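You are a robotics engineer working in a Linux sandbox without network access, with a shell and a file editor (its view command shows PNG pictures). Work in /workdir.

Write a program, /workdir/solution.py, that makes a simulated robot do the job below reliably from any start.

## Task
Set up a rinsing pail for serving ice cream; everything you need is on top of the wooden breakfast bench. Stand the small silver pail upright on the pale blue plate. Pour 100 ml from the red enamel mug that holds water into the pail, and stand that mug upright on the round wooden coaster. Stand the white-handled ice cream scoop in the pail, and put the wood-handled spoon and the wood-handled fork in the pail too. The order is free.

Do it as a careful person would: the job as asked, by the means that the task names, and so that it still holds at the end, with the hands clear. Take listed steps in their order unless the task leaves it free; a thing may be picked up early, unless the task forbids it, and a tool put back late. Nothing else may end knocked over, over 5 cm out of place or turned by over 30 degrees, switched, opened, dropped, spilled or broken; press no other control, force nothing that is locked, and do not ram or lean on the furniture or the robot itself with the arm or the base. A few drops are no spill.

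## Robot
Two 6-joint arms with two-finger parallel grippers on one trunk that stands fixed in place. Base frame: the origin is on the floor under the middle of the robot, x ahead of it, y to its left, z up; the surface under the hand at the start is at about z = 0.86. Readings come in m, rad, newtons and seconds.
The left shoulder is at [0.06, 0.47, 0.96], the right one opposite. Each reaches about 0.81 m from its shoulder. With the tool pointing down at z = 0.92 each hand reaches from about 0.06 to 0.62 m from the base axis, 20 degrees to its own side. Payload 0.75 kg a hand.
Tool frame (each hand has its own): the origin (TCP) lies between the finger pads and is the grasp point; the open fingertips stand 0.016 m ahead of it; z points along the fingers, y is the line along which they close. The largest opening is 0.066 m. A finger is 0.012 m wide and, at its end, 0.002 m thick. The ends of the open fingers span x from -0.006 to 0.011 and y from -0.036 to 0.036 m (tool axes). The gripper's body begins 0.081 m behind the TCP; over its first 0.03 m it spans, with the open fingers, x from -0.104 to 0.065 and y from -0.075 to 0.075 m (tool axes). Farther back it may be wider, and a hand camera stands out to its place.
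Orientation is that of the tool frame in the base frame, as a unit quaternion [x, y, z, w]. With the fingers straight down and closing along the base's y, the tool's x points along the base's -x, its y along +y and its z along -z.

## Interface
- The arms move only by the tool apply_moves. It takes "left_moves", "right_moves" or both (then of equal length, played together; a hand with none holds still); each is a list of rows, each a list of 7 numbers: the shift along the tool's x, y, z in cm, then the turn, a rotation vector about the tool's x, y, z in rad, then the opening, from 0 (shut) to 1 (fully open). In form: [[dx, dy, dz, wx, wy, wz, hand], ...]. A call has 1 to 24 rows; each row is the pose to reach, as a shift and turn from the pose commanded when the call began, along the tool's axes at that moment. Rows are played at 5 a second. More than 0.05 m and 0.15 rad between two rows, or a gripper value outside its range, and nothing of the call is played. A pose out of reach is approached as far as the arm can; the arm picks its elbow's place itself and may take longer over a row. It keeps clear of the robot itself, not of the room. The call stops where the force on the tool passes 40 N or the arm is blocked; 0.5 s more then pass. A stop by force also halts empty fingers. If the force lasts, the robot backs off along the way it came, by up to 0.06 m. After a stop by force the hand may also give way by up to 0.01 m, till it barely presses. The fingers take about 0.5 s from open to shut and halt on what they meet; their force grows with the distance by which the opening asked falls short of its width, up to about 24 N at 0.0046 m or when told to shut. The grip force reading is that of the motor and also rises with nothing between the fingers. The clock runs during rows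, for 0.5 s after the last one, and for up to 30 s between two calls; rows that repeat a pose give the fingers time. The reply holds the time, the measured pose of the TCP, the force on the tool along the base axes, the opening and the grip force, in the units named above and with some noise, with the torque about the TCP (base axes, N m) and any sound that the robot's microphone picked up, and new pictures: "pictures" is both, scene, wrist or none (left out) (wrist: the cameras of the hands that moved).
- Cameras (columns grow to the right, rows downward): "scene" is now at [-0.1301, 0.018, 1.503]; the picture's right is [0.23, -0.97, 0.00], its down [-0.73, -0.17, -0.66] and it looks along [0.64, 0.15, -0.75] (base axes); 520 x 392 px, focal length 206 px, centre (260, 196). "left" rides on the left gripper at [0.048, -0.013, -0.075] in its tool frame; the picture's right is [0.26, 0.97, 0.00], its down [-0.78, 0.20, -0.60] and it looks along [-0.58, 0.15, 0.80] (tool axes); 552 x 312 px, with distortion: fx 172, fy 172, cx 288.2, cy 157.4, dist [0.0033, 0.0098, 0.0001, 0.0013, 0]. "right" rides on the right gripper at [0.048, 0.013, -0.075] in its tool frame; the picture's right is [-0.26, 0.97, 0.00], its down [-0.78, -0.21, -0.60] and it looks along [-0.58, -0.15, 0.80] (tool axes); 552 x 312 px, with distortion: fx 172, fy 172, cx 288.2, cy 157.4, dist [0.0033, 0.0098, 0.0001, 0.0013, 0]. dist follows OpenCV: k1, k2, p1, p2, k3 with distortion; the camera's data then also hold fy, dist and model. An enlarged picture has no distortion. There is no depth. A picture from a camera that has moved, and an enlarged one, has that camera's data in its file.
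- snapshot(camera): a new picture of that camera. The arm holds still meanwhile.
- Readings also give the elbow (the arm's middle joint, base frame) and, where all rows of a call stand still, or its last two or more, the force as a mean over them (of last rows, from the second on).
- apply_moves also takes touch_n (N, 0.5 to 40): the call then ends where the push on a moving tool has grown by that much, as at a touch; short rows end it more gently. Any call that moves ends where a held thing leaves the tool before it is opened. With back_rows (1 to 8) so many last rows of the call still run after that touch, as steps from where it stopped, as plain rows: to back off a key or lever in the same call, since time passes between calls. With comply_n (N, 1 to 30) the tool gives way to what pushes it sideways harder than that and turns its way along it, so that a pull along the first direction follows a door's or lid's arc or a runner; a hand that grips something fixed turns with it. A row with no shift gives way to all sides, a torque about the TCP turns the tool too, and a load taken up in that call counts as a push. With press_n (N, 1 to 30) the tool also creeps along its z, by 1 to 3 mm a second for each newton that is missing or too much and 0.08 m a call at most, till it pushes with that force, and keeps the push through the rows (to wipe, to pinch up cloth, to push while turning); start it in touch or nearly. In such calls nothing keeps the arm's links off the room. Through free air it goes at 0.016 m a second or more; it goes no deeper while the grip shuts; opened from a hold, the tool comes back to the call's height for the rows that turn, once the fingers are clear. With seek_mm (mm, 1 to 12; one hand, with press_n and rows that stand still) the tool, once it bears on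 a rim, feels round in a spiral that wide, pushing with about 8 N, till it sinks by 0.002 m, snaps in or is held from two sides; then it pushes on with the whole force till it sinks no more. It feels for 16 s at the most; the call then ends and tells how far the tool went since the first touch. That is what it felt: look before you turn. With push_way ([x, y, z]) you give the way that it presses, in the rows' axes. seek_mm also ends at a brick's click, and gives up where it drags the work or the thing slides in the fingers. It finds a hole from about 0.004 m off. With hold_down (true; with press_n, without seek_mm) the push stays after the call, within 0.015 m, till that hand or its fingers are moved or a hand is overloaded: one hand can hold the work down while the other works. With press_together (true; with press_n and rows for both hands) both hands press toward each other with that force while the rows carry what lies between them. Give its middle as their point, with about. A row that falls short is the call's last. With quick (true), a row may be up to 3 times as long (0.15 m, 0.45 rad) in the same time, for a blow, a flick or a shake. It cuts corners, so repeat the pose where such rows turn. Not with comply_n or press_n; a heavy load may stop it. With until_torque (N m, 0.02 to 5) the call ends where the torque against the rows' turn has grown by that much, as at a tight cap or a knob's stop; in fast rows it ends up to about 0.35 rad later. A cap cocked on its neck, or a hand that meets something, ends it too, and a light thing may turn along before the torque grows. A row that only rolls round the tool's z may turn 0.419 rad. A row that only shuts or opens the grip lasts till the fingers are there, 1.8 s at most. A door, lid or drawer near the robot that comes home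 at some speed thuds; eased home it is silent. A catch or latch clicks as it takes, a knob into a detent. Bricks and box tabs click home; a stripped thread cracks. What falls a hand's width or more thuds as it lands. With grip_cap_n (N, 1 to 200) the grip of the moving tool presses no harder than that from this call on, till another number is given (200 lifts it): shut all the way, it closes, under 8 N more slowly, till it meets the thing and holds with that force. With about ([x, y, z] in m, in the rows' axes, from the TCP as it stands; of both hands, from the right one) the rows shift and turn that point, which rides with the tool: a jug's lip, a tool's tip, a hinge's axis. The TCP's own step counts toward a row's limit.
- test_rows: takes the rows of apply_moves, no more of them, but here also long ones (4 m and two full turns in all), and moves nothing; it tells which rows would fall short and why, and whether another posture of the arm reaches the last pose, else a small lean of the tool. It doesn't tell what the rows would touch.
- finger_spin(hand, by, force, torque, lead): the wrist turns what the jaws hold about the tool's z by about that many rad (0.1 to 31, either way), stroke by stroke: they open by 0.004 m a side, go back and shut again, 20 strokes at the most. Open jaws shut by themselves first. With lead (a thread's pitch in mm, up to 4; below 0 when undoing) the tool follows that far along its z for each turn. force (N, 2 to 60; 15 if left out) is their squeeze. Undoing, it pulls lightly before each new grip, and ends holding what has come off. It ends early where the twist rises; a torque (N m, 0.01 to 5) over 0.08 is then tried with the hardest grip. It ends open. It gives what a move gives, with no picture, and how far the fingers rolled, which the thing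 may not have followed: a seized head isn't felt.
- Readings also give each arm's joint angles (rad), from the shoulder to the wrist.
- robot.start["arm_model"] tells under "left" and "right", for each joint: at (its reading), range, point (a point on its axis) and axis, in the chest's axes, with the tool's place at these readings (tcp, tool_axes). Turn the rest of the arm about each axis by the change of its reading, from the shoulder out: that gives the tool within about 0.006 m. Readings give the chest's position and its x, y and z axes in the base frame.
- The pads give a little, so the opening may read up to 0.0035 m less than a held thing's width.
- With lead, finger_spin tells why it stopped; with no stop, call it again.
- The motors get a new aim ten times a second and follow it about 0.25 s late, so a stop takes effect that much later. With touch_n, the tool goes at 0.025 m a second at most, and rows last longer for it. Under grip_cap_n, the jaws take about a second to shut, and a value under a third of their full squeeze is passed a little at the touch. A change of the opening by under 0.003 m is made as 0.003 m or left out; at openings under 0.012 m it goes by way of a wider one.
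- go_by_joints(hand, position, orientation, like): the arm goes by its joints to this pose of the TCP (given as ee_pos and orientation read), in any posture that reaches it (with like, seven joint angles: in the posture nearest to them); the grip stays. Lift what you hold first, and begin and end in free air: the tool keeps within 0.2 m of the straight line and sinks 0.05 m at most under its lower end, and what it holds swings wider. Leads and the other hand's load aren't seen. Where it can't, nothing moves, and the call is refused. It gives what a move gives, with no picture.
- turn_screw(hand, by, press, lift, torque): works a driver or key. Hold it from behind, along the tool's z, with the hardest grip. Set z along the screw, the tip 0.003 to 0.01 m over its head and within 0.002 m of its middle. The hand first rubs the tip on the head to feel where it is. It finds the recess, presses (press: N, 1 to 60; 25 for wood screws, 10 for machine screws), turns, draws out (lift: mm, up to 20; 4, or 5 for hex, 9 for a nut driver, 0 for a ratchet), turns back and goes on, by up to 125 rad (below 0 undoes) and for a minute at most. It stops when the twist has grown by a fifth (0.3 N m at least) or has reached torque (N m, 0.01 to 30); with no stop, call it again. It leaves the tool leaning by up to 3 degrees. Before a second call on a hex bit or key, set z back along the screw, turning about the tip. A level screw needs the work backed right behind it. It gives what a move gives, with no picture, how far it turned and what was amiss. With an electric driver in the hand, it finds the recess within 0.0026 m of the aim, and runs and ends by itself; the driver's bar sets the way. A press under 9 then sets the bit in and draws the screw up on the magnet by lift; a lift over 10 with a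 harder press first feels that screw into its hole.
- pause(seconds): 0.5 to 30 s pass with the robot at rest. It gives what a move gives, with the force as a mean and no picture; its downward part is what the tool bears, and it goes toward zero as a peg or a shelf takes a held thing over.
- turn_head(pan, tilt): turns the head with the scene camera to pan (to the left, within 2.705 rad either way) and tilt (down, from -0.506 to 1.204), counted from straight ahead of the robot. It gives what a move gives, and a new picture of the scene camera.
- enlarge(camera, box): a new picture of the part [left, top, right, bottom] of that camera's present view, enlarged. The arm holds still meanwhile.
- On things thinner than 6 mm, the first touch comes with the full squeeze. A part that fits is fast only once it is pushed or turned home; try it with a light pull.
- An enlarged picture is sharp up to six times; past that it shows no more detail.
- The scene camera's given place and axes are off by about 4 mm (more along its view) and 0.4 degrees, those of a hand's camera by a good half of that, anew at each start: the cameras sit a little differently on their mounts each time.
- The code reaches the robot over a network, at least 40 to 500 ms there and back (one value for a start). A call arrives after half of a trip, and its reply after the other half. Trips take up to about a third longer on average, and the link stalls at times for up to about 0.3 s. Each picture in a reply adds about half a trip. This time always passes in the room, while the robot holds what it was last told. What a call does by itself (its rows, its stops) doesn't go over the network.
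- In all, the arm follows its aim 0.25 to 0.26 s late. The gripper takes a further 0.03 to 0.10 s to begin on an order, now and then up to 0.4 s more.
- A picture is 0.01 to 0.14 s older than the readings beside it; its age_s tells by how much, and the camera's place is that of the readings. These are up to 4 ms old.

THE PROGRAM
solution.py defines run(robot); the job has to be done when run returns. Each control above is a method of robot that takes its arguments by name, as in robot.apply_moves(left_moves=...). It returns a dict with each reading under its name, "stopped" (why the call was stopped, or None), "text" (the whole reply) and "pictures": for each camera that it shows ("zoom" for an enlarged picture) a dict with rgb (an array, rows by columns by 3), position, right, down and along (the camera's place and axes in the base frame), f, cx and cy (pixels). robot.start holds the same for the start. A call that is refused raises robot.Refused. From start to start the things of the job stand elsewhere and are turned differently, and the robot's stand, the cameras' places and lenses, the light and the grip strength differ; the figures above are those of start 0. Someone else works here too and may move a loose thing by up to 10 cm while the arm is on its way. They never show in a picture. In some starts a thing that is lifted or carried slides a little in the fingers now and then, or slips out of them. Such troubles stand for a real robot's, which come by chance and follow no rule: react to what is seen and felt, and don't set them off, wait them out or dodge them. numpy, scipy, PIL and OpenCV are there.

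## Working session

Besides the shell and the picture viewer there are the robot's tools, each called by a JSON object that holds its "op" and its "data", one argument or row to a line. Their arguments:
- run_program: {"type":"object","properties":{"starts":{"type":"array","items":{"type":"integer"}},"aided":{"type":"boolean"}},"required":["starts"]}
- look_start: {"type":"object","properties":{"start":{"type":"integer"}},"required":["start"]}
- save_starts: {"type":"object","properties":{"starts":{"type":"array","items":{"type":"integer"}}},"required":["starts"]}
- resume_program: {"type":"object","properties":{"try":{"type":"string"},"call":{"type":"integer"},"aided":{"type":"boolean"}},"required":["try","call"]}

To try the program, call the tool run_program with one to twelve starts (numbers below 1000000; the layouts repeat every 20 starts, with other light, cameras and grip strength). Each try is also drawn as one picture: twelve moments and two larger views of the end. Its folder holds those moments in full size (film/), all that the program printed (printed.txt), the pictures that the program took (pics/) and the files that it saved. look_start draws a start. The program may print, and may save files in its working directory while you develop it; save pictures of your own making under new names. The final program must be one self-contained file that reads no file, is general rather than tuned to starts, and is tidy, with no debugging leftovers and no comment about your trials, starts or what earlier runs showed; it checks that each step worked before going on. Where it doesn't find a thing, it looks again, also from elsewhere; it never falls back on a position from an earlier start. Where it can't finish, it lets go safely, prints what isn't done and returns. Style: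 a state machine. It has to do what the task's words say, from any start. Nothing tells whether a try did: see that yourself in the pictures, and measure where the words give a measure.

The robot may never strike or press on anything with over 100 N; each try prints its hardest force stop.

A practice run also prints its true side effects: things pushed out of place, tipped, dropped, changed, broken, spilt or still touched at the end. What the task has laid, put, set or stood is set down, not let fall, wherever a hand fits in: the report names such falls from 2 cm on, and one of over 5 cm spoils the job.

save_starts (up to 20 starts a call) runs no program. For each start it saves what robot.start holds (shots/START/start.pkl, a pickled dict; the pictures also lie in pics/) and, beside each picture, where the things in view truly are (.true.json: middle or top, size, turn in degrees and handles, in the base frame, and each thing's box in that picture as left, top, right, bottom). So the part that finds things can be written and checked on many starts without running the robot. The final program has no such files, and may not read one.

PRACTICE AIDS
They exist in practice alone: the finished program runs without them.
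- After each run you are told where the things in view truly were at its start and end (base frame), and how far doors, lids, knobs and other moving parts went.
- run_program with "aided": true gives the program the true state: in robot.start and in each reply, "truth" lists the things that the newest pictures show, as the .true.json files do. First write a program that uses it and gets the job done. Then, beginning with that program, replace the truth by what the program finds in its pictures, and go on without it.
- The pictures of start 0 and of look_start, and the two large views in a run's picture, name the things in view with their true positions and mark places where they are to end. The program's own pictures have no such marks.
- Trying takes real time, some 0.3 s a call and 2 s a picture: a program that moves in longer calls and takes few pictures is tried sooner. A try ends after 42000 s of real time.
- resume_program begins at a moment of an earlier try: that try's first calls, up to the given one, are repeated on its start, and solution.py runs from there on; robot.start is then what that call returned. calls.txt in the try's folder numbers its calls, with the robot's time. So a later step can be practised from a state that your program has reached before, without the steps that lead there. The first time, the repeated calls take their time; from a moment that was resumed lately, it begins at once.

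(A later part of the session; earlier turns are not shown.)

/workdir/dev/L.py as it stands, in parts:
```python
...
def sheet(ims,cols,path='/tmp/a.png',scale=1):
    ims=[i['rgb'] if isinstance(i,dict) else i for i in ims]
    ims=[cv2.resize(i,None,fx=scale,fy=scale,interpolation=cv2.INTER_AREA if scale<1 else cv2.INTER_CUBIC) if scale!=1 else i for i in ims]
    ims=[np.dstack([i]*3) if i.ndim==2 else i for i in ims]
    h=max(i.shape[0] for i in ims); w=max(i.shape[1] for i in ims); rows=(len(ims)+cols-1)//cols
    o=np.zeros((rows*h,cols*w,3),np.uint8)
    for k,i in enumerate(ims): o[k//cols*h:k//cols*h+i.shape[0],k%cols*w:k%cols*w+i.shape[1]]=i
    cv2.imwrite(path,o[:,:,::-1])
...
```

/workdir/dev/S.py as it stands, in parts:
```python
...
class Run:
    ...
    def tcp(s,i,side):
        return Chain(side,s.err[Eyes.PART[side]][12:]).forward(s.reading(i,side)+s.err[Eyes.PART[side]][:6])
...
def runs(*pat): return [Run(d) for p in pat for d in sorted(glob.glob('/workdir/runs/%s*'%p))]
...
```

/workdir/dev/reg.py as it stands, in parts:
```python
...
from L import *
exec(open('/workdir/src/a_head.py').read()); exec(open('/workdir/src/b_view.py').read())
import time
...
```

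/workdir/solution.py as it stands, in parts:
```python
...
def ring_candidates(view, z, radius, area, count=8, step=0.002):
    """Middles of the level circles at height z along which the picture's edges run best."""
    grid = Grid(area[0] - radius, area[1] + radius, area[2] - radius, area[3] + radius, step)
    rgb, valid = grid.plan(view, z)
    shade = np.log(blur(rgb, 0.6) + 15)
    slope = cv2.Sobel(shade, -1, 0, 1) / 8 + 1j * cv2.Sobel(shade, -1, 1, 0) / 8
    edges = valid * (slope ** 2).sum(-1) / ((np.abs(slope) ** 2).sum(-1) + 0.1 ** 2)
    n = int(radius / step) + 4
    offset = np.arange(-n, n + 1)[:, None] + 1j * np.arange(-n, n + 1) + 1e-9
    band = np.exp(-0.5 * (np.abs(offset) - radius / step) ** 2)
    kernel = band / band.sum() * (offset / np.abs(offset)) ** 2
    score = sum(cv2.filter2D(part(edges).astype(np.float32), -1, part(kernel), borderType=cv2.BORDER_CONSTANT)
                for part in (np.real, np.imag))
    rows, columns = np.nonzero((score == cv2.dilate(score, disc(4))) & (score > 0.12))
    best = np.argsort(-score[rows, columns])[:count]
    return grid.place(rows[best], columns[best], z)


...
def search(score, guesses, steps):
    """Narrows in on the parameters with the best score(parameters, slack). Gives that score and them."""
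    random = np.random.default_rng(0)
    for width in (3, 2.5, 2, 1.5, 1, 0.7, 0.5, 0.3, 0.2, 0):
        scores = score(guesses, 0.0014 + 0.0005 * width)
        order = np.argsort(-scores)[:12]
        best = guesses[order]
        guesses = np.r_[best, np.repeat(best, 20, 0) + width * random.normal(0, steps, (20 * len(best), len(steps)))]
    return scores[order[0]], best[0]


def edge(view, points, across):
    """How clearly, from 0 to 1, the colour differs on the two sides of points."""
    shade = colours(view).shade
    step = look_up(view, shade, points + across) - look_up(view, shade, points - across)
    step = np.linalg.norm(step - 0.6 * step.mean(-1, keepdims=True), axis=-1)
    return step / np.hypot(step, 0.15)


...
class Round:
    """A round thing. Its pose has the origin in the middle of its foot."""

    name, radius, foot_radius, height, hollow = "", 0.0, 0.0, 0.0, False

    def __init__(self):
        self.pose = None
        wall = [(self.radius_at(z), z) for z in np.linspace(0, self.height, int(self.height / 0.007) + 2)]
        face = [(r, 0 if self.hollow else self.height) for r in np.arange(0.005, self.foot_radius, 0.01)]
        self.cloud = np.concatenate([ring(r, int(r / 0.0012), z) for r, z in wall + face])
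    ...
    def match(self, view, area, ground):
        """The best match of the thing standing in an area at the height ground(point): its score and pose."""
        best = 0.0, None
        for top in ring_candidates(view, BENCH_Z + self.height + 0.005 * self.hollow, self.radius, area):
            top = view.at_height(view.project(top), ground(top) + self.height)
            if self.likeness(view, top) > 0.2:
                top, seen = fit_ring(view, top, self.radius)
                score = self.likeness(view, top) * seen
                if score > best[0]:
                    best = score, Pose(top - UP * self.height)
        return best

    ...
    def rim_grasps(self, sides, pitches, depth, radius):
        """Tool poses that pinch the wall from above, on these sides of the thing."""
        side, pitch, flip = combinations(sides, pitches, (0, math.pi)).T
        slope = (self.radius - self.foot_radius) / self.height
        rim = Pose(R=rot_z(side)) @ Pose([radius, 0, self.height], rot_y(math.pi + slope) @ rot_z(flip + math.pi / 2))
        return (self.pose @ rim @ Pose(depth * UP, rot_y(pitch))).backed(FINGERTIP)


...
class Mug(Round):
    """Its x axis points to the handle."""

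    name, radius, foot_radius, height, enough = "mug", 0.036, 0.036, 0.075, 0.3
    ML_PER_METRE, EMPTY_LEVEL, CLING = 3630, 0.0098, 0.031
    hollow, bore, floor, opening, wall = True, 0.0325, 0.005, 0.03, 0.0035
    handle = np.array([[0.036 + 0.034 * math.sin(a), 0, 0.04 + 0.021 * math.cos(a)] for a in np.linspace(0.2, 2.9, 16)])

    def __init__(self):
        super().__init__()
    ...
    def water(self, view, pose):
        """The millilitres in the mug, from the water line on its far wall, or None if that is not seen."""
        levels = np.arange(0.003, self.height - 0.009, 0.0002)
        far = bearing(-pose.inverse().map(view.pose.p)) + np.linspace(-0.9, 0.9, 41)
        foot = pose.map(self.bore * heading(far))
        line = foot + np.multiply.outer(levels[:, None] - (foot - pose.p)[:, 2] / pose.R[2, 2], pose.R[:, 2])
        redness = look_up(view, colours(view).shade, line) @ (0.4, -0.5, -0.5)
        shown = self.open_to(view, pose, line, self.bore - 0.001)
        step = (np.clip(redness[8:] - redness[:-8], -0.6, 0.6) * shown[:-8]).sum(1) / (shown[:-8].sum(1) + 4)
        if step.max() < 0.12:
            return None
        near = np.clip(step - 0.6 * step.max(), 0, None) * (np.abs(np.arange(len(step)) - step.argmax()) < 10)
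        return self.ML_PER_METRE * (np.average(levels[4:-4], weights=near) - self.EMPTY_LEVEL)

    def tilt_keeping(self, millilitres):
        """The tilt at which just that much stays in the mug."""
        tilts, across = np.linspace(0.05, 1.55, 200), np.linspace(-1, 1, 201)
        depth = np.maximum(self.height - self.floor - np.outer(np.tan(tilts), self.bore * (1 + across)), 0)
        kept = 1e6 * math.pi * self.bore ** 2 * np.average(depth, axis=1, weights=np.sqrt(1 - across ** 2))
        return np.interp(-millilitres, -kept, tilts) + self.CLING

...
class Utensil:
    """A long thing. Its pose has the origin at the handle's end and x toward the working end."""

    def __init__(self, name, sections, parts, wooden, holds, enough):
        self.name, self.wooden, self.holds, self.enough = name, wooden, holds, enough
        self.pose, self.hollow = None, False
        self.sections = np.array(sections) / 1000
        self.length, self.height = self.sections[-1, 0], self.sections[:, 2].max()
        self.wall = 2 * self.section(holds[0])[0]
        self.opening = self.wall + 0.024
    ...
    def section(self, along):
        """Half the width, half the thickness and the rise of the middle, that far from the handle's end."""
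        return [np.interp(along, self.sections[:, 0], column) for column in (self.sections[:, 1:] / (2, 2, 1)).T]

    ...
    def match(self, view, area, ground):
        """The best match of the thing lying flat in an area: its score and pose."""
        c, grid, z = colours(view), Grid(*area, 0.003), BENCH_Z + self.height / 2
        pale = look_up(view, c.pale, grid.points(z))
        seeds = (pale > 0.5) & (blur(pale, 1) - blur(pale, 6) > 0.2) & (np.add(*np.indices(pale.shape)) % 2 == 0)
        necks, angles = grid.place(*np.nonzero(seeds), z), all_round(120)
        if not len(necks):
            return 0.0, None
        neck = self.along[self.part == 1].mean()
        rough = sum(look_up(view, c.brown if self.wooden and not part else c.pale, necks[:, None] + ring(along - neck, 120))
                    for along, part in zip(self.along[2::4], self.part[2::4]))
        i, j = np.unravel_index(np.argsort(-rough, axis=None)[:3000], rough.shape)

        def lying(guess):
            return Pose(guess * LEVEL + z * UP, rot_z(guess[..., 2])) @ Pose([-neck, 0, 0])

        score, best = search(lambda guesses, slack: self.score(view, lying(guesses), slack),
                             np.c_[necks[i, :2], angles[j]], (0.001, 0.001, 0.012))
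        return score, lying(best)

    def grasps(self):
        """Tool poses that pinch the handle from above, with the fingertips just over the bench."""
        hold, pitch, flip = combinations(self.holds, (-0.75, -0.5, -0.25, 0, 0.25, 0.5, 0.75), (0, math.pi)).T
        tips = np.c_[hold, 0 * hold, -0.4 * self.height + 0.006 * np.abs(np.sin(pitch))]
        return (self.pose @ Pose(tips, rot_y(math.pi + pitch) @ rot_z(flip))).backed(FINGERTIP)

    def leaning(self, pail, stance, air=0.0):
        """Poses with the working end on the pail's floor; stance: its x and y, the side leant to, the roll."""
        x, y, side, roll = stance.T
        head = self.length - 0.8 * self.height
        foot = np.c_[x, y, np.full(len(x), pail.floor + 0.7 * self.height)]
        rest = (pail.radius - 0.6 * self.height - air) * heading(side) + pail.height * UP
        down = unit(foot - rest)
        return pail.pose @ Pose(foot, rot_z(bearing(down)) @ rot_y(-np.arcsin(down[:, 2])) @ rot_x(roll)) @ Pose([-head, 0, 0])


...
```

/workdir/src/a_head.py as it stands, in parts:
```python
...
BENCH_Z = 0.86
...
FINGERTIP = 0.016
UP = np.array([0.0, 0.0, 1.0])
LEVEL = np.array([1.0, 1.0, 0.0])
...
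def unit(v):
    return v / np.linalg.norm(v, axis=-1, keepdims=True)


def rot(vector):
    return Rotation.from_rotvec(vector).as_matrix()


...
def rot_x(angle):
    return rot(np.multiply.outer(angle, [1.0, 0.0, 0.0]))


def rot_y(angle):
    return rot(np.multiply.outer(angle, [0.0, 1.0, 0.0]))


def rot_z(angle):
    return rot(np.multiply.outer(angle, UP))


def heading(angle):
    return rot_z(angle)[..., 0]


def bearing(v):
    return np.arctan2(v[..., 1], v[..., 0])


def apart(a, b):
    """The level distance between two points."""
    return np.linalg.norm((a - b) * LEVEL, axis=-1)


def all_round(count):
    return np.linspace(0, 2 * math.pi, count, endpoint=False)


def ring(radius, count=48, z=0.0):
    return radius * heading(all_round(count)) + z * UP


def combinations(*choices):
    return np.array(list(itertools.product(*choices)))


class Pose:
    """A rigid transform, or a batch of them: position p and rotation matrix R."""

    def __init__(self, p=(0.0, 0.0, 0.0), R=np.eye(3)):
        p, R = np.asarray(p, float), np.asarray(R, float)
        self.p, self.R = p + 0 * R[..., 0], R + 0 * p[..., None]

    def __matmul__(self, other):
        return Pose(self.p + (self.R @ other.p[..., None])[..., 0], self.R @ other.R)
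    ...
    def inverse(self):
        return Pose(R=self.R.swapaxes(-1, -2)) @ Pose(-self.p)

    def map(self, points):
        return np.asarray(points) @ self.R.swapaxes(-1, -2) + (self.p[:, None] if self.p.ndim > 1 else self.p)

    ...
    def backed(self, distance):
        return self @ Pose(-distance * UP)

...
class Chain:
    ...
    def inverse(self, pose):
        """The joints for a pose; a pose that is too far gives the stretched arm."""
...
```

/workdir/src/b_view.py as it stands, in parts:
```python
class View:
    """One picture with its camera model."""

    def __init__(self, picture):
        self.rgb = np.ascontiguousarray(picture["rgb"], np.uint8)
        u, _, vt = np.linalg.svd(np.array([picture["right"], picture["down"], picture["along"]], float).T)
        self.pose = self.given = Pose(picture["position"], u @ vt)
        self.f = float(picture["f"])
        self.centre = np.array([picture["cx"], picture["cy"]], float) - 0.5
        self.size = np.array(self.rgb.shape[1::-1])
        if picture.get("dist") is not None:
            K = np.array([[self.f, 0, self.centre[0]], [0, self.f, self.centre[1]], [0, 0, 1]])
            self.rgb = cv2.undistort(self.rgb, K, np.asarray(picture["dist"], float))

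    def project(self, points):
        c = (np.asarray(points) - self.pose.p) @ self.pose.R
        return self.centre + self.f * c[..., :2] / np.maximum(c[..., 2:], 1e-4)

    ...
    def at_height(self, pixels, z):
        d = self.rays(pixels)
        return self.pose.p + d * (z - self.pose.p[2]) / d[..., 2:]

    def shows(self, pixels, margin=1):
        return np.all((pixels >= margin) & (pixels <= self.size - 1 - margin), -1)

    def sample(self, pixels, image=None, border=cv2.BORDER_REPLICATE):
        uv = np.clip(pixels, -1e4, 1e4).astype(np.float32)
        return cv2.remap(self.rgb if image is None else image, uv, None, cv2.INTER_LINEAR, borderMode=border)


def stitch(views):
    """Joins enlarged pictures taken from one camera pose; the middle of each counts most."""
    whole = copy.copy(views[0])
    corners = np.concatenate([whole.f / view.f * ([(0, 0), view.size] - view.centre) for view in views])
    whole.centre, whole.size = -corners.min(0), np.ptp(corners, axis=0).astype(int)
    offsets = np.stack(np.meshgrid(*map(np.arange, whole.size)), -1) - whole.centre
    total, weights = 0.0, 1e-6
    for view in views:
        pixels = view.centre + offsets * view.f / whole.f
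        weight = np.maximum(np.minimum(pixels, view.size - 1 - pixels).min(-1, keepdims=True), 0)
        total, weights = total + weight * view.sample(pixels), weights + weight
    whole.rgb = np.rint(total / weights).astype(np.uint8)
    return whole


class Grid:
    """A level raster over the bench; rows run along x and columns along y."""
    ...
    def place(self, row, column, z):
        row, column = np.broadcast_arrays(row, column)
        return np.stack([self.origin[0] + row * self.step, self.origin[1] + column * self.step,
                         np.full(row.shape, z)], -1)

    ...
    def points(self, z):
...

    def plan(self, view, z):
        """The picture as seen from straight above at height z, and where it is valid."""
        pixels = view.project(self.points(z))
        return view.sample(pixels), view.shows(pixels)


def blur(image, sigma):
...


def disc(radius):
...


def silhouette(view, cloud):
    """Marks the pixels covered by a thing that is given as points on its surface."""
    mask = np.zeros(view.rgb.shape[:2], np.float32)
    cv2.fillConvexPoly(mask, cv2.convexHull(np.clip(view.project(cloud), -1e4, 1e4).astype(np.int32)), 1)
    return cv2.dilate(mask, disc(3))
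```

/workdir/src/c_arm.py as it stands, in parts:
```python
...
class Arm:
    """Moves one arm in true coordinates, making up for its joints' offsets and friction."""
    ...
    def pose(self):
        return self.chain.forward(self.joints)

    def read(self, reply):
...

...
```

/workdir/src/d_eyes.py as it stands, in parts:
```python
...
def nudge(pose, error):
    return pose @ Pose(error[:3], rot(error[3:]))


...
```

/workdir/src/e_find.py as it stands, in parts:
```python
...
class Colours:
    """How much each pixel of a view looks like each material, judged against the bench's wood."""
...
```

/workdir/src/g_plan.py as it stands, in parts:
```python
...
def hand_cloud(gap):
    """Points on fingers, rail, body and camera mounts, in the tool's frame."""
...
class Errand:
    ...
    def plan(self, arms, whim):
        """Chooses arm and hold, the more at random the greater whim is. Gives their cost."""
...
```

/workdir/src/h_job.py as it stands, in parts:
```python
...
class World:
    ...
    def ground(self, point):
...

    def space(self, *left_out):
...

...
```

View /tmp/a.png

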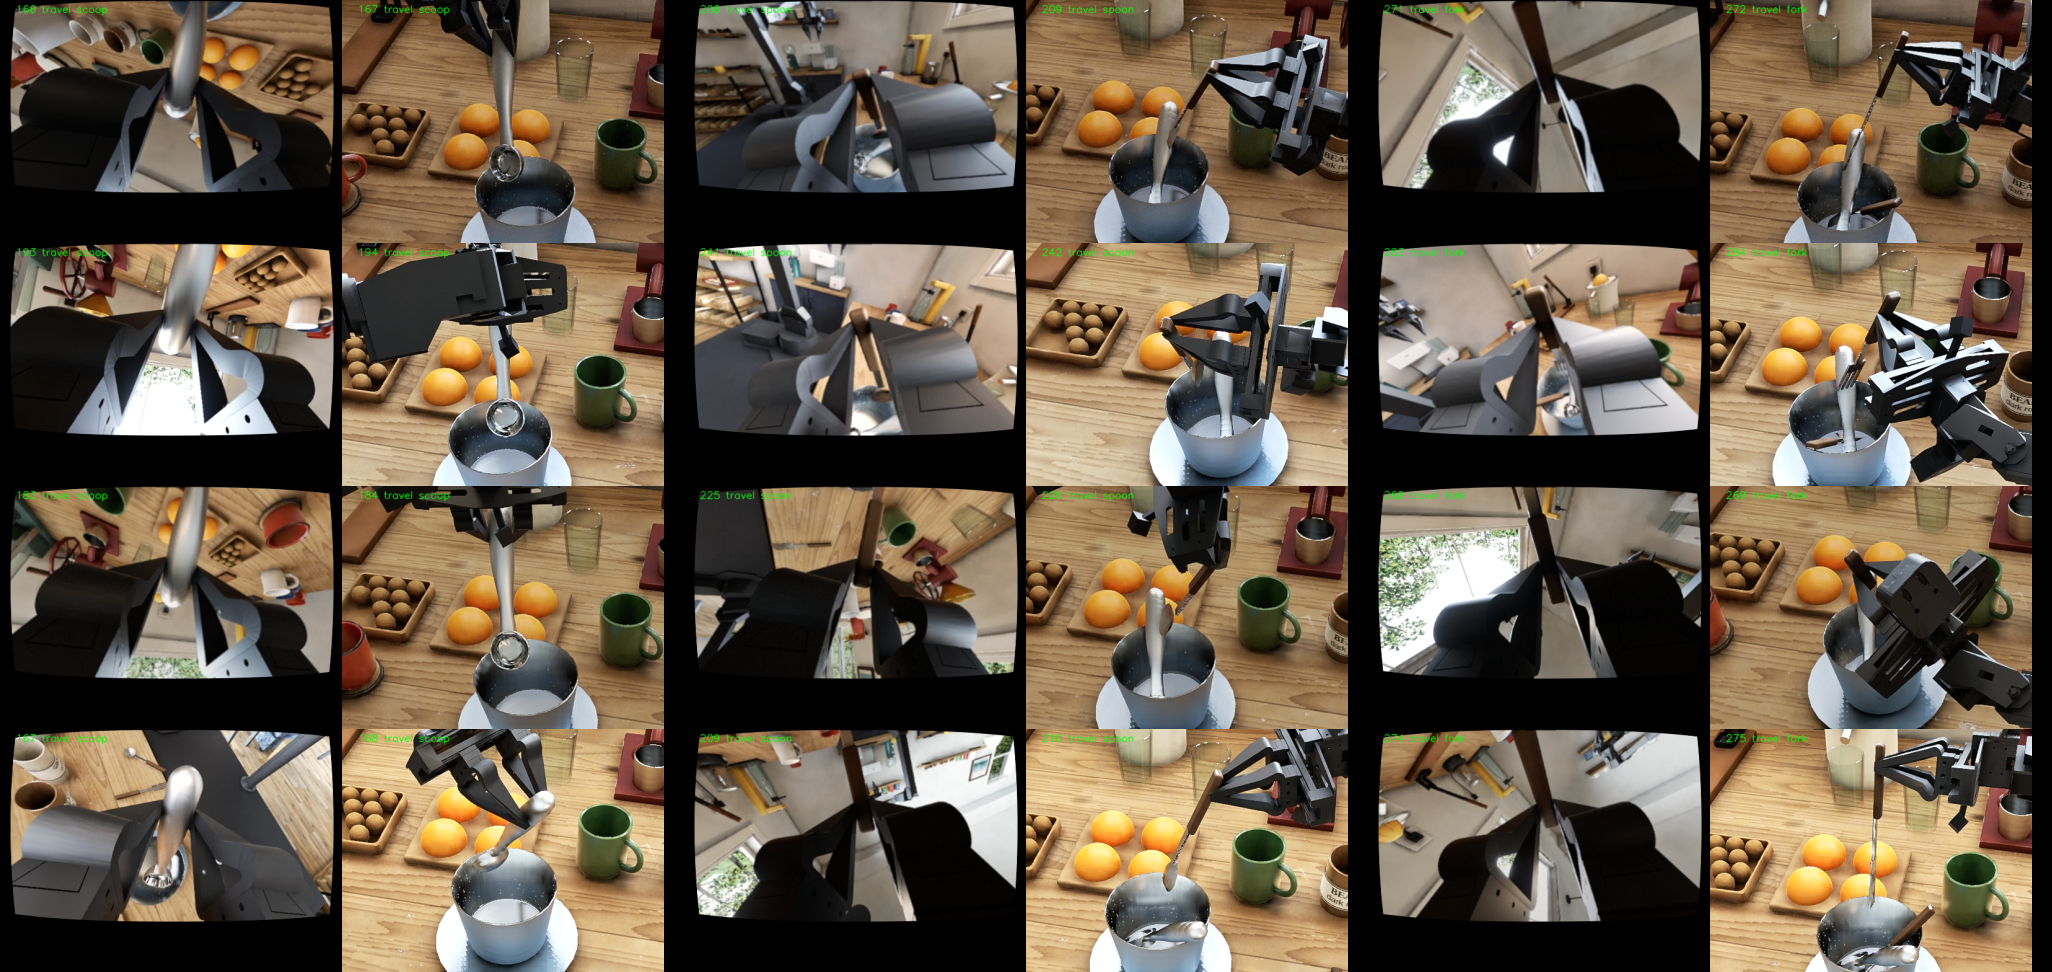

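View /tmp/b.png

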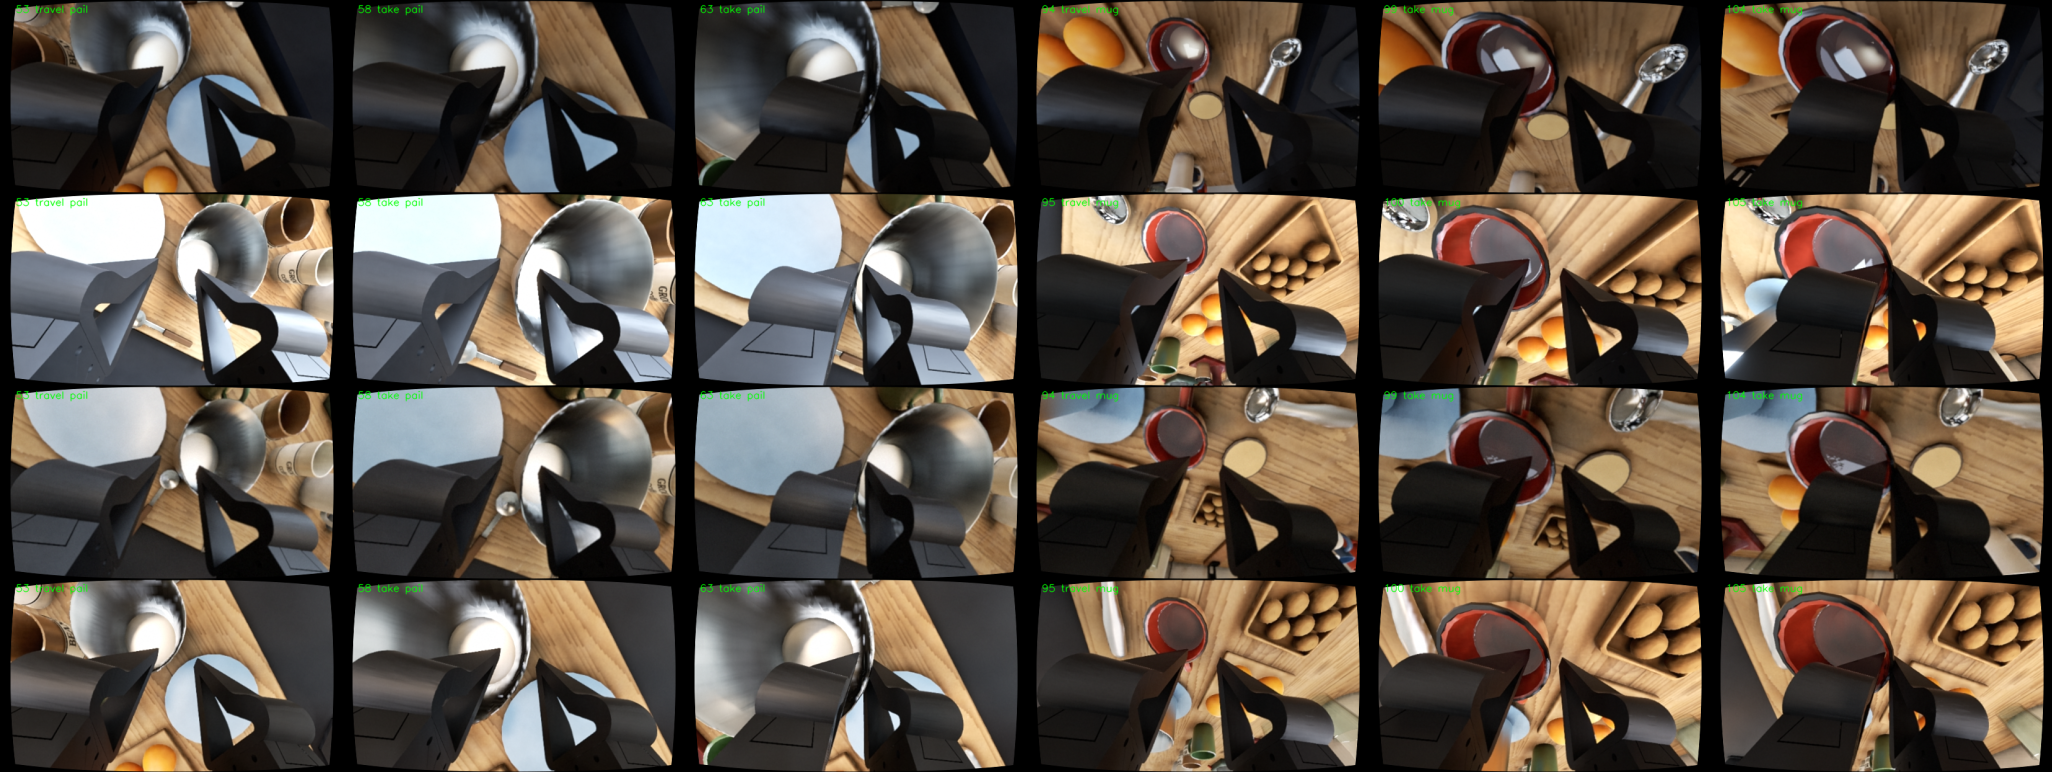

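```bash
cd /workdir && cp -r src /tmp/src_v1
python3 - <<'E'
p='/workdir/src/b_view.py'; s=open(p).read()
s=s.replace('''    """One picture with its camera model."""
''','''    """One picture with its camera model, and for each pixel how far nothing known blocks the sight."""
''')
s=s.replace('''        if picture.get("dist") is not None:
            K = np.array([[self.f, 0, self.centre[0]], [0, self.f, self.centre[1]], [0, 0, 1]])
            self.rgb = cv2.undistort(self.rgb, K, np.asarray(picture["dist"], float))
''','''        self.sight = np.full(self.rgb.shape[:2], self.FAR, np.float32)
        if picture.get("dist") is not None:
            K = np.array([[self.f, 0, self.centre[0]], [0, self.f, self.centre[1]], [0, 0, 1]])
            self.rgb, sight = (cv2.undistort(image, K, np.array(picture["dist"])) for image in (self.rgb, self.sight))
            self.sight = cv2.erode(sight, disc(3))

    @functools.cached_property
    def colours(self):
        return Colours(self.rgb)
''')
s=s.replace('''
    def __init__(self, picture):''','''
    FAR = 9.0

    def __init__(self, picture):''')
s=s.replace('''    def shows(self, pixels, margin=1):
        return np.all((pixels >= margin) & (pixels <= self.size - 1 - margin), -1)

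    def sample(self, pixels, image=None, border=cv2.BORDER_REPLICATE):
        uv = np.clip(pixels, -1e4, 1e4).astype(np.float32)
        return cv2.remap(self.rgb if image is None else image, uv, None, cv2.INTER_LINEAR, borderMode=border)
''','''    def sample(self, image, pixels, mode=cv2.INTER_LINEAR):
        uv = np.clip(pixels, -1e4, 1e4).astype(np.float32).reshape(len(pixels), -1, 2)
        values = cv2.remap(image, uv, None, mode, borderMode=cv2.BORDER_REPLICATE)
        return values.reshape(pixels.shape[:-1] + image.shape[2:])

    def at(self, image, points):
        """The values of an image of this view at points in space."""
        return self.sample(image, self.project(points))

    def sees(self, points):
        pixels = self.project(points)
        free = self.sample(self.sight, pixels, cv2.INTER_NEAREST) > (points - self.pose.p) @ self.pose.R[:, 2]
        return free & np.all((pixels >= 1) & (pixels <= self.size - 2), -1)

    def behind(self, cloud, radius):
        """The same view, with the sight blocked by balls of that radius."""
        view = copy.copy(self)
        view.colours, blocked = self.colours, np.full_like(self.sight, self.FAR)
        depths, pixels = (cloud - self.pose.p) @ self.pose.R[:, 2], np.rint(self.project(cloud)).astype(int)
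        for i in np.argsort(-depths)[:np.sum(depths > 0.015)]:
            cv2.circle(blocked, pixels[i].tolist(), round(self.f * radius / depths[i]), depths[i], -1)
        view.sight = np.minimum(self.sight, blocked)
        return view
''')
s=s.replace("weight * view.sample(pixels), weights","weight * view.sample(view.rgb, pixels), weights")
s=s.replace('''    whole.rgb = np.rint(total / weights).astype(np.uint8)
''','''    whole.rgb = np.rint(total / weights).astype(np.uint8)
    whole.sight = np.float32(whole.FAR) * (weights[..., 0] > 2)
''')
s=s.replace('''        pixels = view.project(self.points(z))
        return view.sample(pixels), view.shows(pixels)
''','''        return view.at(view.rgb, self.points(z)), view.sees(self.points(z))
''')
s=s[:s.index("\n\ndef silhouette")]
open(p,'w').write(s)
E
cat > /tmp/t.py <<'E'
exec(open('/workdir/dev/S.py').read())
ims=[]
for r,P in zip(runs('018_start4','018_start7'),([53,63,105,193,241,194,242,284],[100,167,274,168,210,275,54,96])):
    for i in P:
        v=r.view(i); side=r.state_at(i)[2]['arm']; j=i
        while side+'_elbow' not in r.log[j][2]: j-=1
        d=r.log[j][2]; t=r.tcp(i,side)
        v=v.behind(t.map(hand_cloud(d[side+'_finger_gap'])),0.004 if r.log[i][0]=='snapshot' else 0.009)
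        im=(255*(v.rgb/255.)**0.6).astype(np.uint8); m=(v.sight<5).astype(np.uint8)
        im[cv2.morphologyEx(m,cv2.MORPH_GRADIENT,np.ones((2,2)))>0]=(0,255,0); ims.append(im)
sheet(ims,4,scale=0.9)
E
python3 /tmp/t.py
```

```text
Traceback (most recent call last):
  File "/tmp/t.py", line 8, in <module>
    v=v.behind(t.map(hand_cloud(d[side+'_finger_gap'])),0.004 if r.log[i][0]=='snapshot' else 0.009)
  File "/workdir/src/b_view.py", line 54, in behind
    view.colours, blocked = self.colours, np.full_like(self.sight, self.FAR)
                            ^^^^^^^^^^^^
  File "/workdir/src/b_view.py", line 23, in colours
    return Colours(self.rgb)
  File "/workdir/src/e_find.py", line 11, in __init__
    red, green, blue = np.moveaxis(blur(view.rgb, 0.6) + 4, -1, 0)
                                        ^^^^^^^^
AttributeError: 'numpy.ndarray' object has no attribute 'rgb'
```

View /tmp/a.png

```text
The path /tmp/a.png does not exist. Please provide a valid path.
```

```bash
cd /workdir && cat > src/e_find.py <<'E'


def ramp(value, zero, one):
    return np.clip((value - zero) / (one - zero), 0, 1).astype(np.float32)


class Colours:
    """How much each pixel of a picture looks like each material, judged against the bench's wood."""

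    def __init__(self, rgb):
        red, green, blue = np.moveaxis(blur(rgb, 0.6) + 4, -1, 0)
        wood = (red > 70) & (red > 1.25 * blue) & (green > 1.1 * blue) & (green > 0.6 * red) & (red < 2.8 * blue)
        if wood.sum() < 200:
            wood = red > 0
        coolness = np.log(blue / red)
        coolness = 1 - coolness / min(-0.3, np.median(coolness[wood]))
        hue = np.log(green / blue) / np.maximum(np.log(red / blue), 0.1)
        tinge = hue - np.median(hue[wood])
        self.shade = np.log(blur(rgb, 0.6) + 15)
        self.light = light = green / np.median(green[wood])
        self.grey = ramp(coolness, 0.35, 0.7) * ramp(light, 0.06, 0.1)
        self.pale = self.grey * ramp(light, 0.35, 0.7)
        self.red = ramp(green / red, 0.58, 0.45) * ramp((green - blue) / red, 0.3, 0.2)
        self.brown = ramp(light, 1.2, 0.8) * ramp(coolness, 0.8, 0.5) * ramp(hue, 0.2, 0.3) * ramp(tinge, 0.0, -0.07)
        self.wood = ramp(np.abs(coolness + 0.2), 0.95, 0.8) * ramp(light, 0.15, 0.25) * ramp(np.abs(tinge), 0.25, 0.15)


def ring_candidates(view, z, radius, area, count=10, step=0.002):
    """Middles of the level circles at height z along which the picture's edges run best."""
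    grid = Grid(area[0] - radius, area[1] + radius, area[2] - radius, area[3] + radius, step)
    rgb, valid = grid.plan(view, z)
    shade = np.log(blur(rgb, 0.6) + 15)
    slope = cv2.Sobel(shade, -1, 0, 1) / 8 + 1j * cv2.Sobel(shade, -1, 1, 0) / 8
    edges = valid * (slope ** 2).sum(-1) / ((np.abs(slope) ** 2).sum(-1) + 0.1 ** 2)
    n = int(radius / step) + 4
    offset = np.arange(-n, n + 1)[:, None] + 1j * np.arange(-n, n + 1) + 1e-9
    band = np.exp(-0.5 * (np.abs(offset) - radius / step) ** 2)
    kernel = band / band.sum() * (offset / np.abs(offset)) ** 2
    score = sum(cv2.filter2D(part(edges).astype(np.float32), -1, part(kernel), borderType=cv2.BORDER_CONSTANT)
                for part in (np.real, np.imag))
    rows, columns = np.nonzero(score == cv2.dilate(score, disc(6)))
    best = np.argsort(-score[rows, columns])[:count]
    return grid.place(rows[best], columns[best], z)


def search(score, guesses, steps):
    """Narrows in on the parameters with the best score(parameters, slack). Gives that score and them."""
    random = np.random.default_rng(0)
    for width in (3, 2.5, 2, 1.5, 1, 0.7, 0.5, 0.3, 0.2, 0):
        scores = score(guesses, 0.0014 + 0.0005 * width)
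        order = np.argsort(-scores)[:12]
        best = guesses[order]
        guesses = np.r_[best, np.resize(best, (240, len(steps))) + width * random.normal(0, steps, (240, len(steps)))]
    return scores[order[0]], best[0]


def edge(view, points, across):
    """How clearly, from 0 to 1, the colour differs on the two sides of points."""
    step = view.at(view.colours.shade, points + across) - view.at(view.colours.shade, points - across)
    step = np.linalg.norm(step - 0.6 * step.mean(-1, keepdims=True), axis=-1)
    return step / np.hypot(step, 0.15)


def outward(view, curves):
    """The directions in which curves that run anticlockwise are crossed in the picture."""
    return unit(np.cross(curves - view.pose.p, np.gradient(curves, axis=1)))


def seen_mean(view, points, values):
    """The mean of values over the points that are seen; it counts for less where these are few."""
    seen = view.sees(points)
    return (values * seen).sum(1) / np.maximum(seen.sum(1), 0.3 * seen.shape[1])


def around(point, reach):
    return point[0] - reach, point[0] + reach, point[1] - reach, point[1] + reach
E
cat > src/f_things.py <<'E'


# ---------------------------------------------------------------- the things of the job

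class Thing:
    """Something to be found. score(view, poses, slack) tells how well a batch of poses matches a picture."""

    ON_BENCH = np.array([0.001, 0.001, 0, 0, 0, 0.012])
    name, hollow, enough, pose = "", False, 0.0, None

    @property
    def points(self):
        return self.pose.map(self.cloud)

    def refine(self, view, pose, pivot=None, steps=ON_BENCH):
        """The best match near a pose, which moves in such steps along and about the pivot's axes: score and pose."""
        pivot = pivot or pose
        rest = pivot.inverse() @ pose

        def score(guesses, slack):
            return self.score(view, nudge(pivot, guesses * steps) @ rest, slack) - 2e-4 * (guesses ** 2).sum(1)

        best, guess = search(score, np.zeros((1, 6)), steps > 0)
        return best, nudge(pivot, guess * steps) @ rest


class Round(Thing):
    """Its pose has the origin in the middle of its foot."""

    radius = foot_radius = height = 0.0

    def __init__(self):
        wall = [(self.radius_at(z), z) for z in np.linspace(0, self.height, int(self.height / 0.006) + 2)]
        face = [] if self.hollow else [(r, self.height) for r in np.arange(0.005, self.radius, 0.01)]
        self.cloud = np.concatenate([ring(r, int(1000 * r), z) for r, z in wall + face])

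    @property
    def middle(self):
        return self.pose.map(UP * self.height / 2)

    @property
    def top(self):
        return self.pose.map(UP * self.height)

    def radius_at(self, z):
        return self.foot_radius + (self.radius - self.foot_radius) * z / self.height

    def rim(self, view, poses):
        rim = poses.map(ring(self.radius, 60, self.height))
        return rim, outward(view, rim)

    def outline(self, view, poses):
        """Points down one side of the wall as it is seen, round the foot, and up the other side."""
        eye, run = poses.inverse().map([view.pose.p]), np.linspace(-1.85, 1.85, 36)
        spread = np.arccos(np.minimum(self.radius_at(eye[..., 2]) / apart(eye, 0), 0.9))
        z = self.height * np.maximum(np.abs(run) - 1, 0)[:, None]
        outline = poses.map(self.radius_at(z) * heading(bearing(eye) + spread * np.clip(run, -1, 1)) + z * UP)
        return outline, outward(view, outline)

    def match(self, view, area, ground):
        """The best match of the thing standing in an area at the height ground(point): its score and pose."""
        tops = ring_candidates(view, BENCH_Z + self.height + 0.005 * self.hollow, self.radius, area)
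        poses = Pose([view.at_height(view.project(top), ground(top) + self.height) - self.height * UP for top in tops])
        likely = np.argsort(-self.score(view, poses, 0.003))[:3]
        return max((self.refine(view, poses[i]) for i in likely), key=first)

    def rim_grasps(self, sides, pitches, depth, radius):
        """Tool poses that pinch the wall from above, on these sides of the thing."""
        side, pitch, flip = combinations(sides, pitches, (0, math.pi)).T
        slope = (self.radius - self.foot_radius) / self.height
        rim = Pose(R=rot_z(side)) @ Pose([radius, 0, self.height], rot_y(math.pi + slope) @ rot_z(flip + math.pi / 2))
        return (self.pose @ rim @ Pose(depth * UP, rot_y(pitch))).backed(FINGERTIP)


class Plate(Round):
    name, radius, foot_radius, height, enough = "plate", 0.1, 0.1, 0.013, 0.3

    def score(self, view, poses, slack):
        rim, out = self.rim(view, poses)
        inside, outside = (view.at(view.colours.grey, rim + side * out) for side in (-0.005, 0.01))
        return seen_mean(view, rim, edge(view, rim, slack * out) * inside * (1 - 0.7 * outside))


class Coaster(Round):
    name, radius, foot_radius, height, enough = "coaster", 0.044, 0.046, 0.009, 0.3

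    def score(self, view, poses, slack):
        c, (rim, out) = view.colours, self.rim(view, poses)
        inner, outer = rim - (0.0015 + slack) * out, rim + (0.0015 + slack) * out
        bark, beside = view.at(c.light, rim), np.maximum(view.at(c.light, outer), view.at(c.light, outer - self.height * UP))
        face = ramp(bark / view.at(c.light, inner), 0.9, 0.2) * view.at(c.wood, rim - 0.006 * out)
        return seen_mean(view, rim, ramp(bark / beside, 0.95, 0.4) * np.where(view.sees(inner), face, 0.6))


class Pail(Round):
    name, radius, foot_radius, height, enough = "pail", 0.0675, 0.054, 0.1, 0.3
    hollow, floor, opening, wall = True, 0.004, 0.036, 0.004

    def score(self, view, poses, slack):
        def fit(curve, out):
            grey = view.at(view.colours.grey, curve - 0.006 * out)
            return seen_mean(view, curve, edge(view, curve, slack * out) * (0.4 + 0.6 * grey))

        from_above = apart(view.pose.p, poses.p[0]) < 2 * self.radius
        rim = fit(*self.rim(view, poses))
        return rim if from_above else np.sqrt(rim * fit(*self.outline(view, poses)))

    def grasps(self):
        return self.rim_grasps(all_round(16), (-0.5, -0.25, 0, 0.25, 0.5), 0.028, 0.0635)


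class Mug(Round):
    """Its x axis points to the handle."""

    name, radius, foot_radius, height, enough = "mug", 0.036, 0.036, 0.075, 0.3
    hollow, bore, floor, opening, wall = True, 0.0325, 0.005, 0.03, 0.0035
    ML_PER_METRE, EMPTY_LEVEL, CLING = 3630, 0.0098, 0.031
    HANDLE = np.array([[0.036 + 0.034 * math.sin(a), 0, 0.04 + 0.021 * math.cos(a)] for a in np.linspace(0.2, 2.9, 16)])

    def __init__(self):
        super().__init__()
        self.body, self.cloud = self.cloud, np.r_[self.cloud, self.HANDLE + (0.005, 0, 0)]

    def score(self, view, poses, slack):
        """The metal bead along the rim, and red enamel below it."""
        red, (bead, out) = view.colours.red, self.rim(view, poses)
        sides = [(bead + 0.0019 * side * out, (slack - 0.0006) * side * out) for side in (-1, 1)]
        fit = sum(edge(view, at, step) * (1 - view.at(red, at - step)) for at, step in sides) / 2
        wall = poses.map(ring(self.bore, 30, self.height - 0.013))
        return seen_mean(view, bead, fit) * ramp(seen_mean(view, wall, view.at(red, wall)), 0.1, 0.45)

    def match(self, view, area, ground):
        score, pose = super().match(view, area, ground)
        turned = pose @ Pose(R=rot_z(all_round(72)))
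        handles, body = turned.map(self.HANDLE), pose.map(self.body)
        beside = view.behind((body + view.pose.p) / 2, 0.002).sees(handles)
        return score, turned[((view.at(view.colours.red, handles) - 0.5) * beside).sum(1).argmax()]

    def water(self, view, pose):
        """The millilitres in the mug, from the water line on its far wall, or None if that is not seen."""
        levels = np.arange(0.006, self.height - 0.009, 0.0002)
        eye = pose.inverse().map(view.pose.p)
        foot = self.bore * heading(bearing(-eye) + np.linspace(-0.9, 0.9, 41))
        lines = foot + np.multiply.outer(levels[:, None] - foot @ pose.R[2] / pose.R[2, 2], UP)
        at_rim = lines + (eye - lines) * (self.height - lines[..., 2:]) / (eye[2] - lines[..., 2:])
        shown = (view.sees(pose.map(lines)) & (apart(at_rim, 0) < self.bore - 0.001))[:-8]
        redness = view.at(view.colours.shade, pose.map(lines)) @ (0.4, -0.5, -0.5)
        step = (np.clip(redness[8:] - redness[:-8], -0.6, 0.6) * shown).sum(1) / (shown.sum(1) + 4)
        if step.max() < 0.12:
            return None
        near = np.clip(step - 0.6 * step.max(), 0, None) * (np.abs(np.arange(len(step)) - step.argmax()) < 10)
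        return self.ML_PER_METRE * (np.average(levels[4:-4], weights=near) - self.EMPTY_LEVEL)

    def tilt_keeping(self, millilitres):
        """The tilt at which just that much stays in the mug."""
        tilts, across = np.linspace(0.05, 1.55, 200), np.linspace(-1, 1, 201)
        depth = np.maximum(self.height - self.floor - np.outer(np.tan(tilts), self.bore * (1 + across)), 0)
        kept = 1e6 * math.pi * self.bore ** 2 * np.average(depth, axis=1, weights=np.sqrt(1 - across ** 2))
        return np.interp(-millilitres, -kept, tilts) + self.CLING

    def grasps(self):
        return self.rim_grasps(np.radians([-90, -70, 70, 90]), [0], 0.022, 0.0343)


class Utensil(Thing):
    """A long thing. Its pose has the origin at the handle's end and x toward the working end."""

    def __init__(self, name, sections, parts, wooden, holds, enough):
        self.name, self.wooden, self.holds, self.enough = name, wooden, holds, enough
        self.sections = np.array(sections) / 1000
        self.length, self.height = self.sections[-1, 0], self.sections[:, 2].max()
        self.wall = 2 * self.section(holds[0])[0]
        self.opening = self.wall + 0.024
        self.along = np.arange(0.003, self.length - 0.002, 0.004)
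        self.wide, self.thick, rise = self.section(self.along)
        self.spine = np.c_[self.along, 0 * rise, rise]
        self.part = np.searchsorted(parts, self.along)
        self.ends = np.outer([0, self.length] + [parts[0]] * wooden, [1, 0, 0])
        self.cloud = np.concatenate([self.spine + np.c_[0 * rise, y * self.wide, z * self.thick] for y, z, _ in ring(1, 8)])

    @property
    def middle(self):
        return self.pose.map([self.length / 2, 0, 0])

    def section(self, along):
        """Half the width, half the thickness and the rise of the middle, that far from the handle's end."""
        return [np.interp(along, self.sections[:, 0], column) for column in (self.sections[:, 1:] / (2, 2, 1)).T]

    def score(self, view, poses, slack):
        """Outline and colour of handle, neck and working end; the worst of these parts counts most."""
        c, (x, y, z) = view.colours, poses.R.transpose(2, 0, 1)[:, :, None]
        spine, ends = poses.map(self.spine), poses.map(self.ends)
        across = unit(np.cross(x, spine - view.pose.p))
        half = across * np.hypot(self.wide * (across * y).sum(-1), self.thick * (across * z).sum(-1))[..., None]

        def colour(points):
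            return np.where(self.wooden & (self.part == 0), view.at(c.brown, points), view.at(c.pale, points))

        fit = sum(edge(view, spine + side * half, slack * across)
                  * (0.4 + 0.6 * colour(spine + side * (half - slack * across))) for side in (-1, 1)) / 2
        fit *= 0.3 + 0.7 * np.maximum(colour(spine - 0.3 * half), colour(spine + 0.3 * half))
        weights = view.sees(spine) * (self.part == np.arange(3)[:, None, None])
        mean = seen_mean(view, spine, fit)
        worst = (((fit * weights).sum(2) + mean) / (weights.sum(2) + 1)).min(0)
        return (0.6 * mean + 0.4 * worst) * (0.8 + 0.2 * np.where(view.sees(ends), edge(view, ends, slack * x), 0.6).mean(1))

    def match(self, view, area, ground):
        """The best match of the thing lying flat in an area: its score and pose."""
        c, grid, z = view.colours, Grid(*area, 0.003), BENCH_Z + self.height / 2
        pale = view.at(c.pale, grid.points(z))
        ridge = (blur(pale, 1) - blur(pale, 6)) * (pale > 0.5) * view.sees(grid.points(z))
        necks = grid.place(*np.nonzero(ridge >= min(0.2, ridge.max())), z)[::2]
        neck = self.along[self.part == 1].mean()
        rough = sum(view.at(c.brown if self.wooden and not part else c.pale, necks[:, None] + ring(along - neck, 120))
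                    for along, part in zip(self.along[2::4], self.part[2::4]))
        i, j = np.unravel_index(np.argsort(-rough, axis=None)[:3000], rough.shape)

        def lying(guess):
            return Pose(guess * LEVEL + z * UP, rot_z(guess[..., 2])) @ Pose([-neck, 0, 0])

        score, best = search(lambda guesses, slack: self.score(view, lying(guesses), slack),
                             np.c_[necks[i, :2], all_round(120)[j]], (0.001, 0.001, 0.012))
        return score, lying(best)

    def grasps(self):
        """Tool poses that pinch the handle from above, with the fingertips just over the bench."""
        hold, pitch, flip = combinations(self.holds, (-0.75, -0.5, -0.25, 0, 0.25, 0.5, 0.75), (0, math.pi)).T
        tips = np.c_[hold, 0 * hold, -0.4 * self.height + 0.006 * np.abs(np.sin(pitch))]
        return (self.pose @ Pose(tips, rot_y(math.pi + pitch) @ rot_z(flip))).backed(FINGERTIP)

    def leaning(self, pail, stance, air=0.0):
        """Poses with the working end on the pail's floor; stance: its x and y, the side leant to, the roll."""
        x, y, side, roll = stance.T
        head = self.length - 0.8 * self.height
        foot = np.c_[x, y, np.full(len(x), pail.floor + 0.7 * self.height)]
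        rest = (pail.radius - 0.6 * self.height - air) * heading(side) + pail.height * UP
        down = unit(foot - rest)
        return pail.pose @ Pose(foot, rot_z(bearing(down)) @ rot_y(-np.arcsin(down[:, 2])) @ rot_x(roll)) @ Pose([-head, 0, 0])


def make_utensils():
    handle = [(0, 14, 8, 0), (79, 14, 8, 0), (81, 9, 2, 0)]
    scoop = [(0, 10, 10, 0), (8, 21, 21, 0), (30, 25, 25, 0), (70, 26, 26, 0), (115, 15, 15, 0), (142, 16, 16, 0),
             (148, 34, 16, 7), (166, 48, 22, 6), (184, 34, 16, 7), (190, 10, 4, 11)]
    bowl = [(128, 9, 2, 0), (132, 24, 4, 1), (139, 36, 6, 1), (148, 41, 8, 1), (158, 36, 6, 1), (165, 24, 4, 1), (169, 6, 2, 1)]
    tines = [(129, 9, 2, 0), (131, 23, 2, 0), (190, 23, 2, 0)]
    return [Utensil("scoop", scoop, (0.08, 0.142), wooden=False, holds=(0.035, 0.05), enough=0.46),
            Utensil("fork", handle + tines, (0.08, 0.13), wooden=True, holds=(0.022, 0.04), enough=0.6),
            Utensil("spoon", handle + bowl, (0.08, 0.128), wooden=True, holds=(0.018, 0.03), enough=0.6)]
E
python3 - <<'E'
p='/workdir/src/a_head.py'; s=open(p).read()
s=s.replace('''    return rot_z(angle)[..., 0]
''','''    return np.stack([np.cos(angle), np.sin(angle), np.zeros_like(angle)], -1)
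''')
s=s.replace('''class Pose:''','''def first(pair):
    return pair[0]


class Pose:''')
open(p,'w').write(s)
p='/workdir/src/d_eyes.py'; s=open(p).read()
s=s.replace("pose @ Pose(error[:3], rot(error[3:]))","pose @ Pose(error[..., :3], rot(error[..., 3:]))")
open(p,'w').write(s)
E
python3 /tmp/t.py
```

```text
(no output)
```

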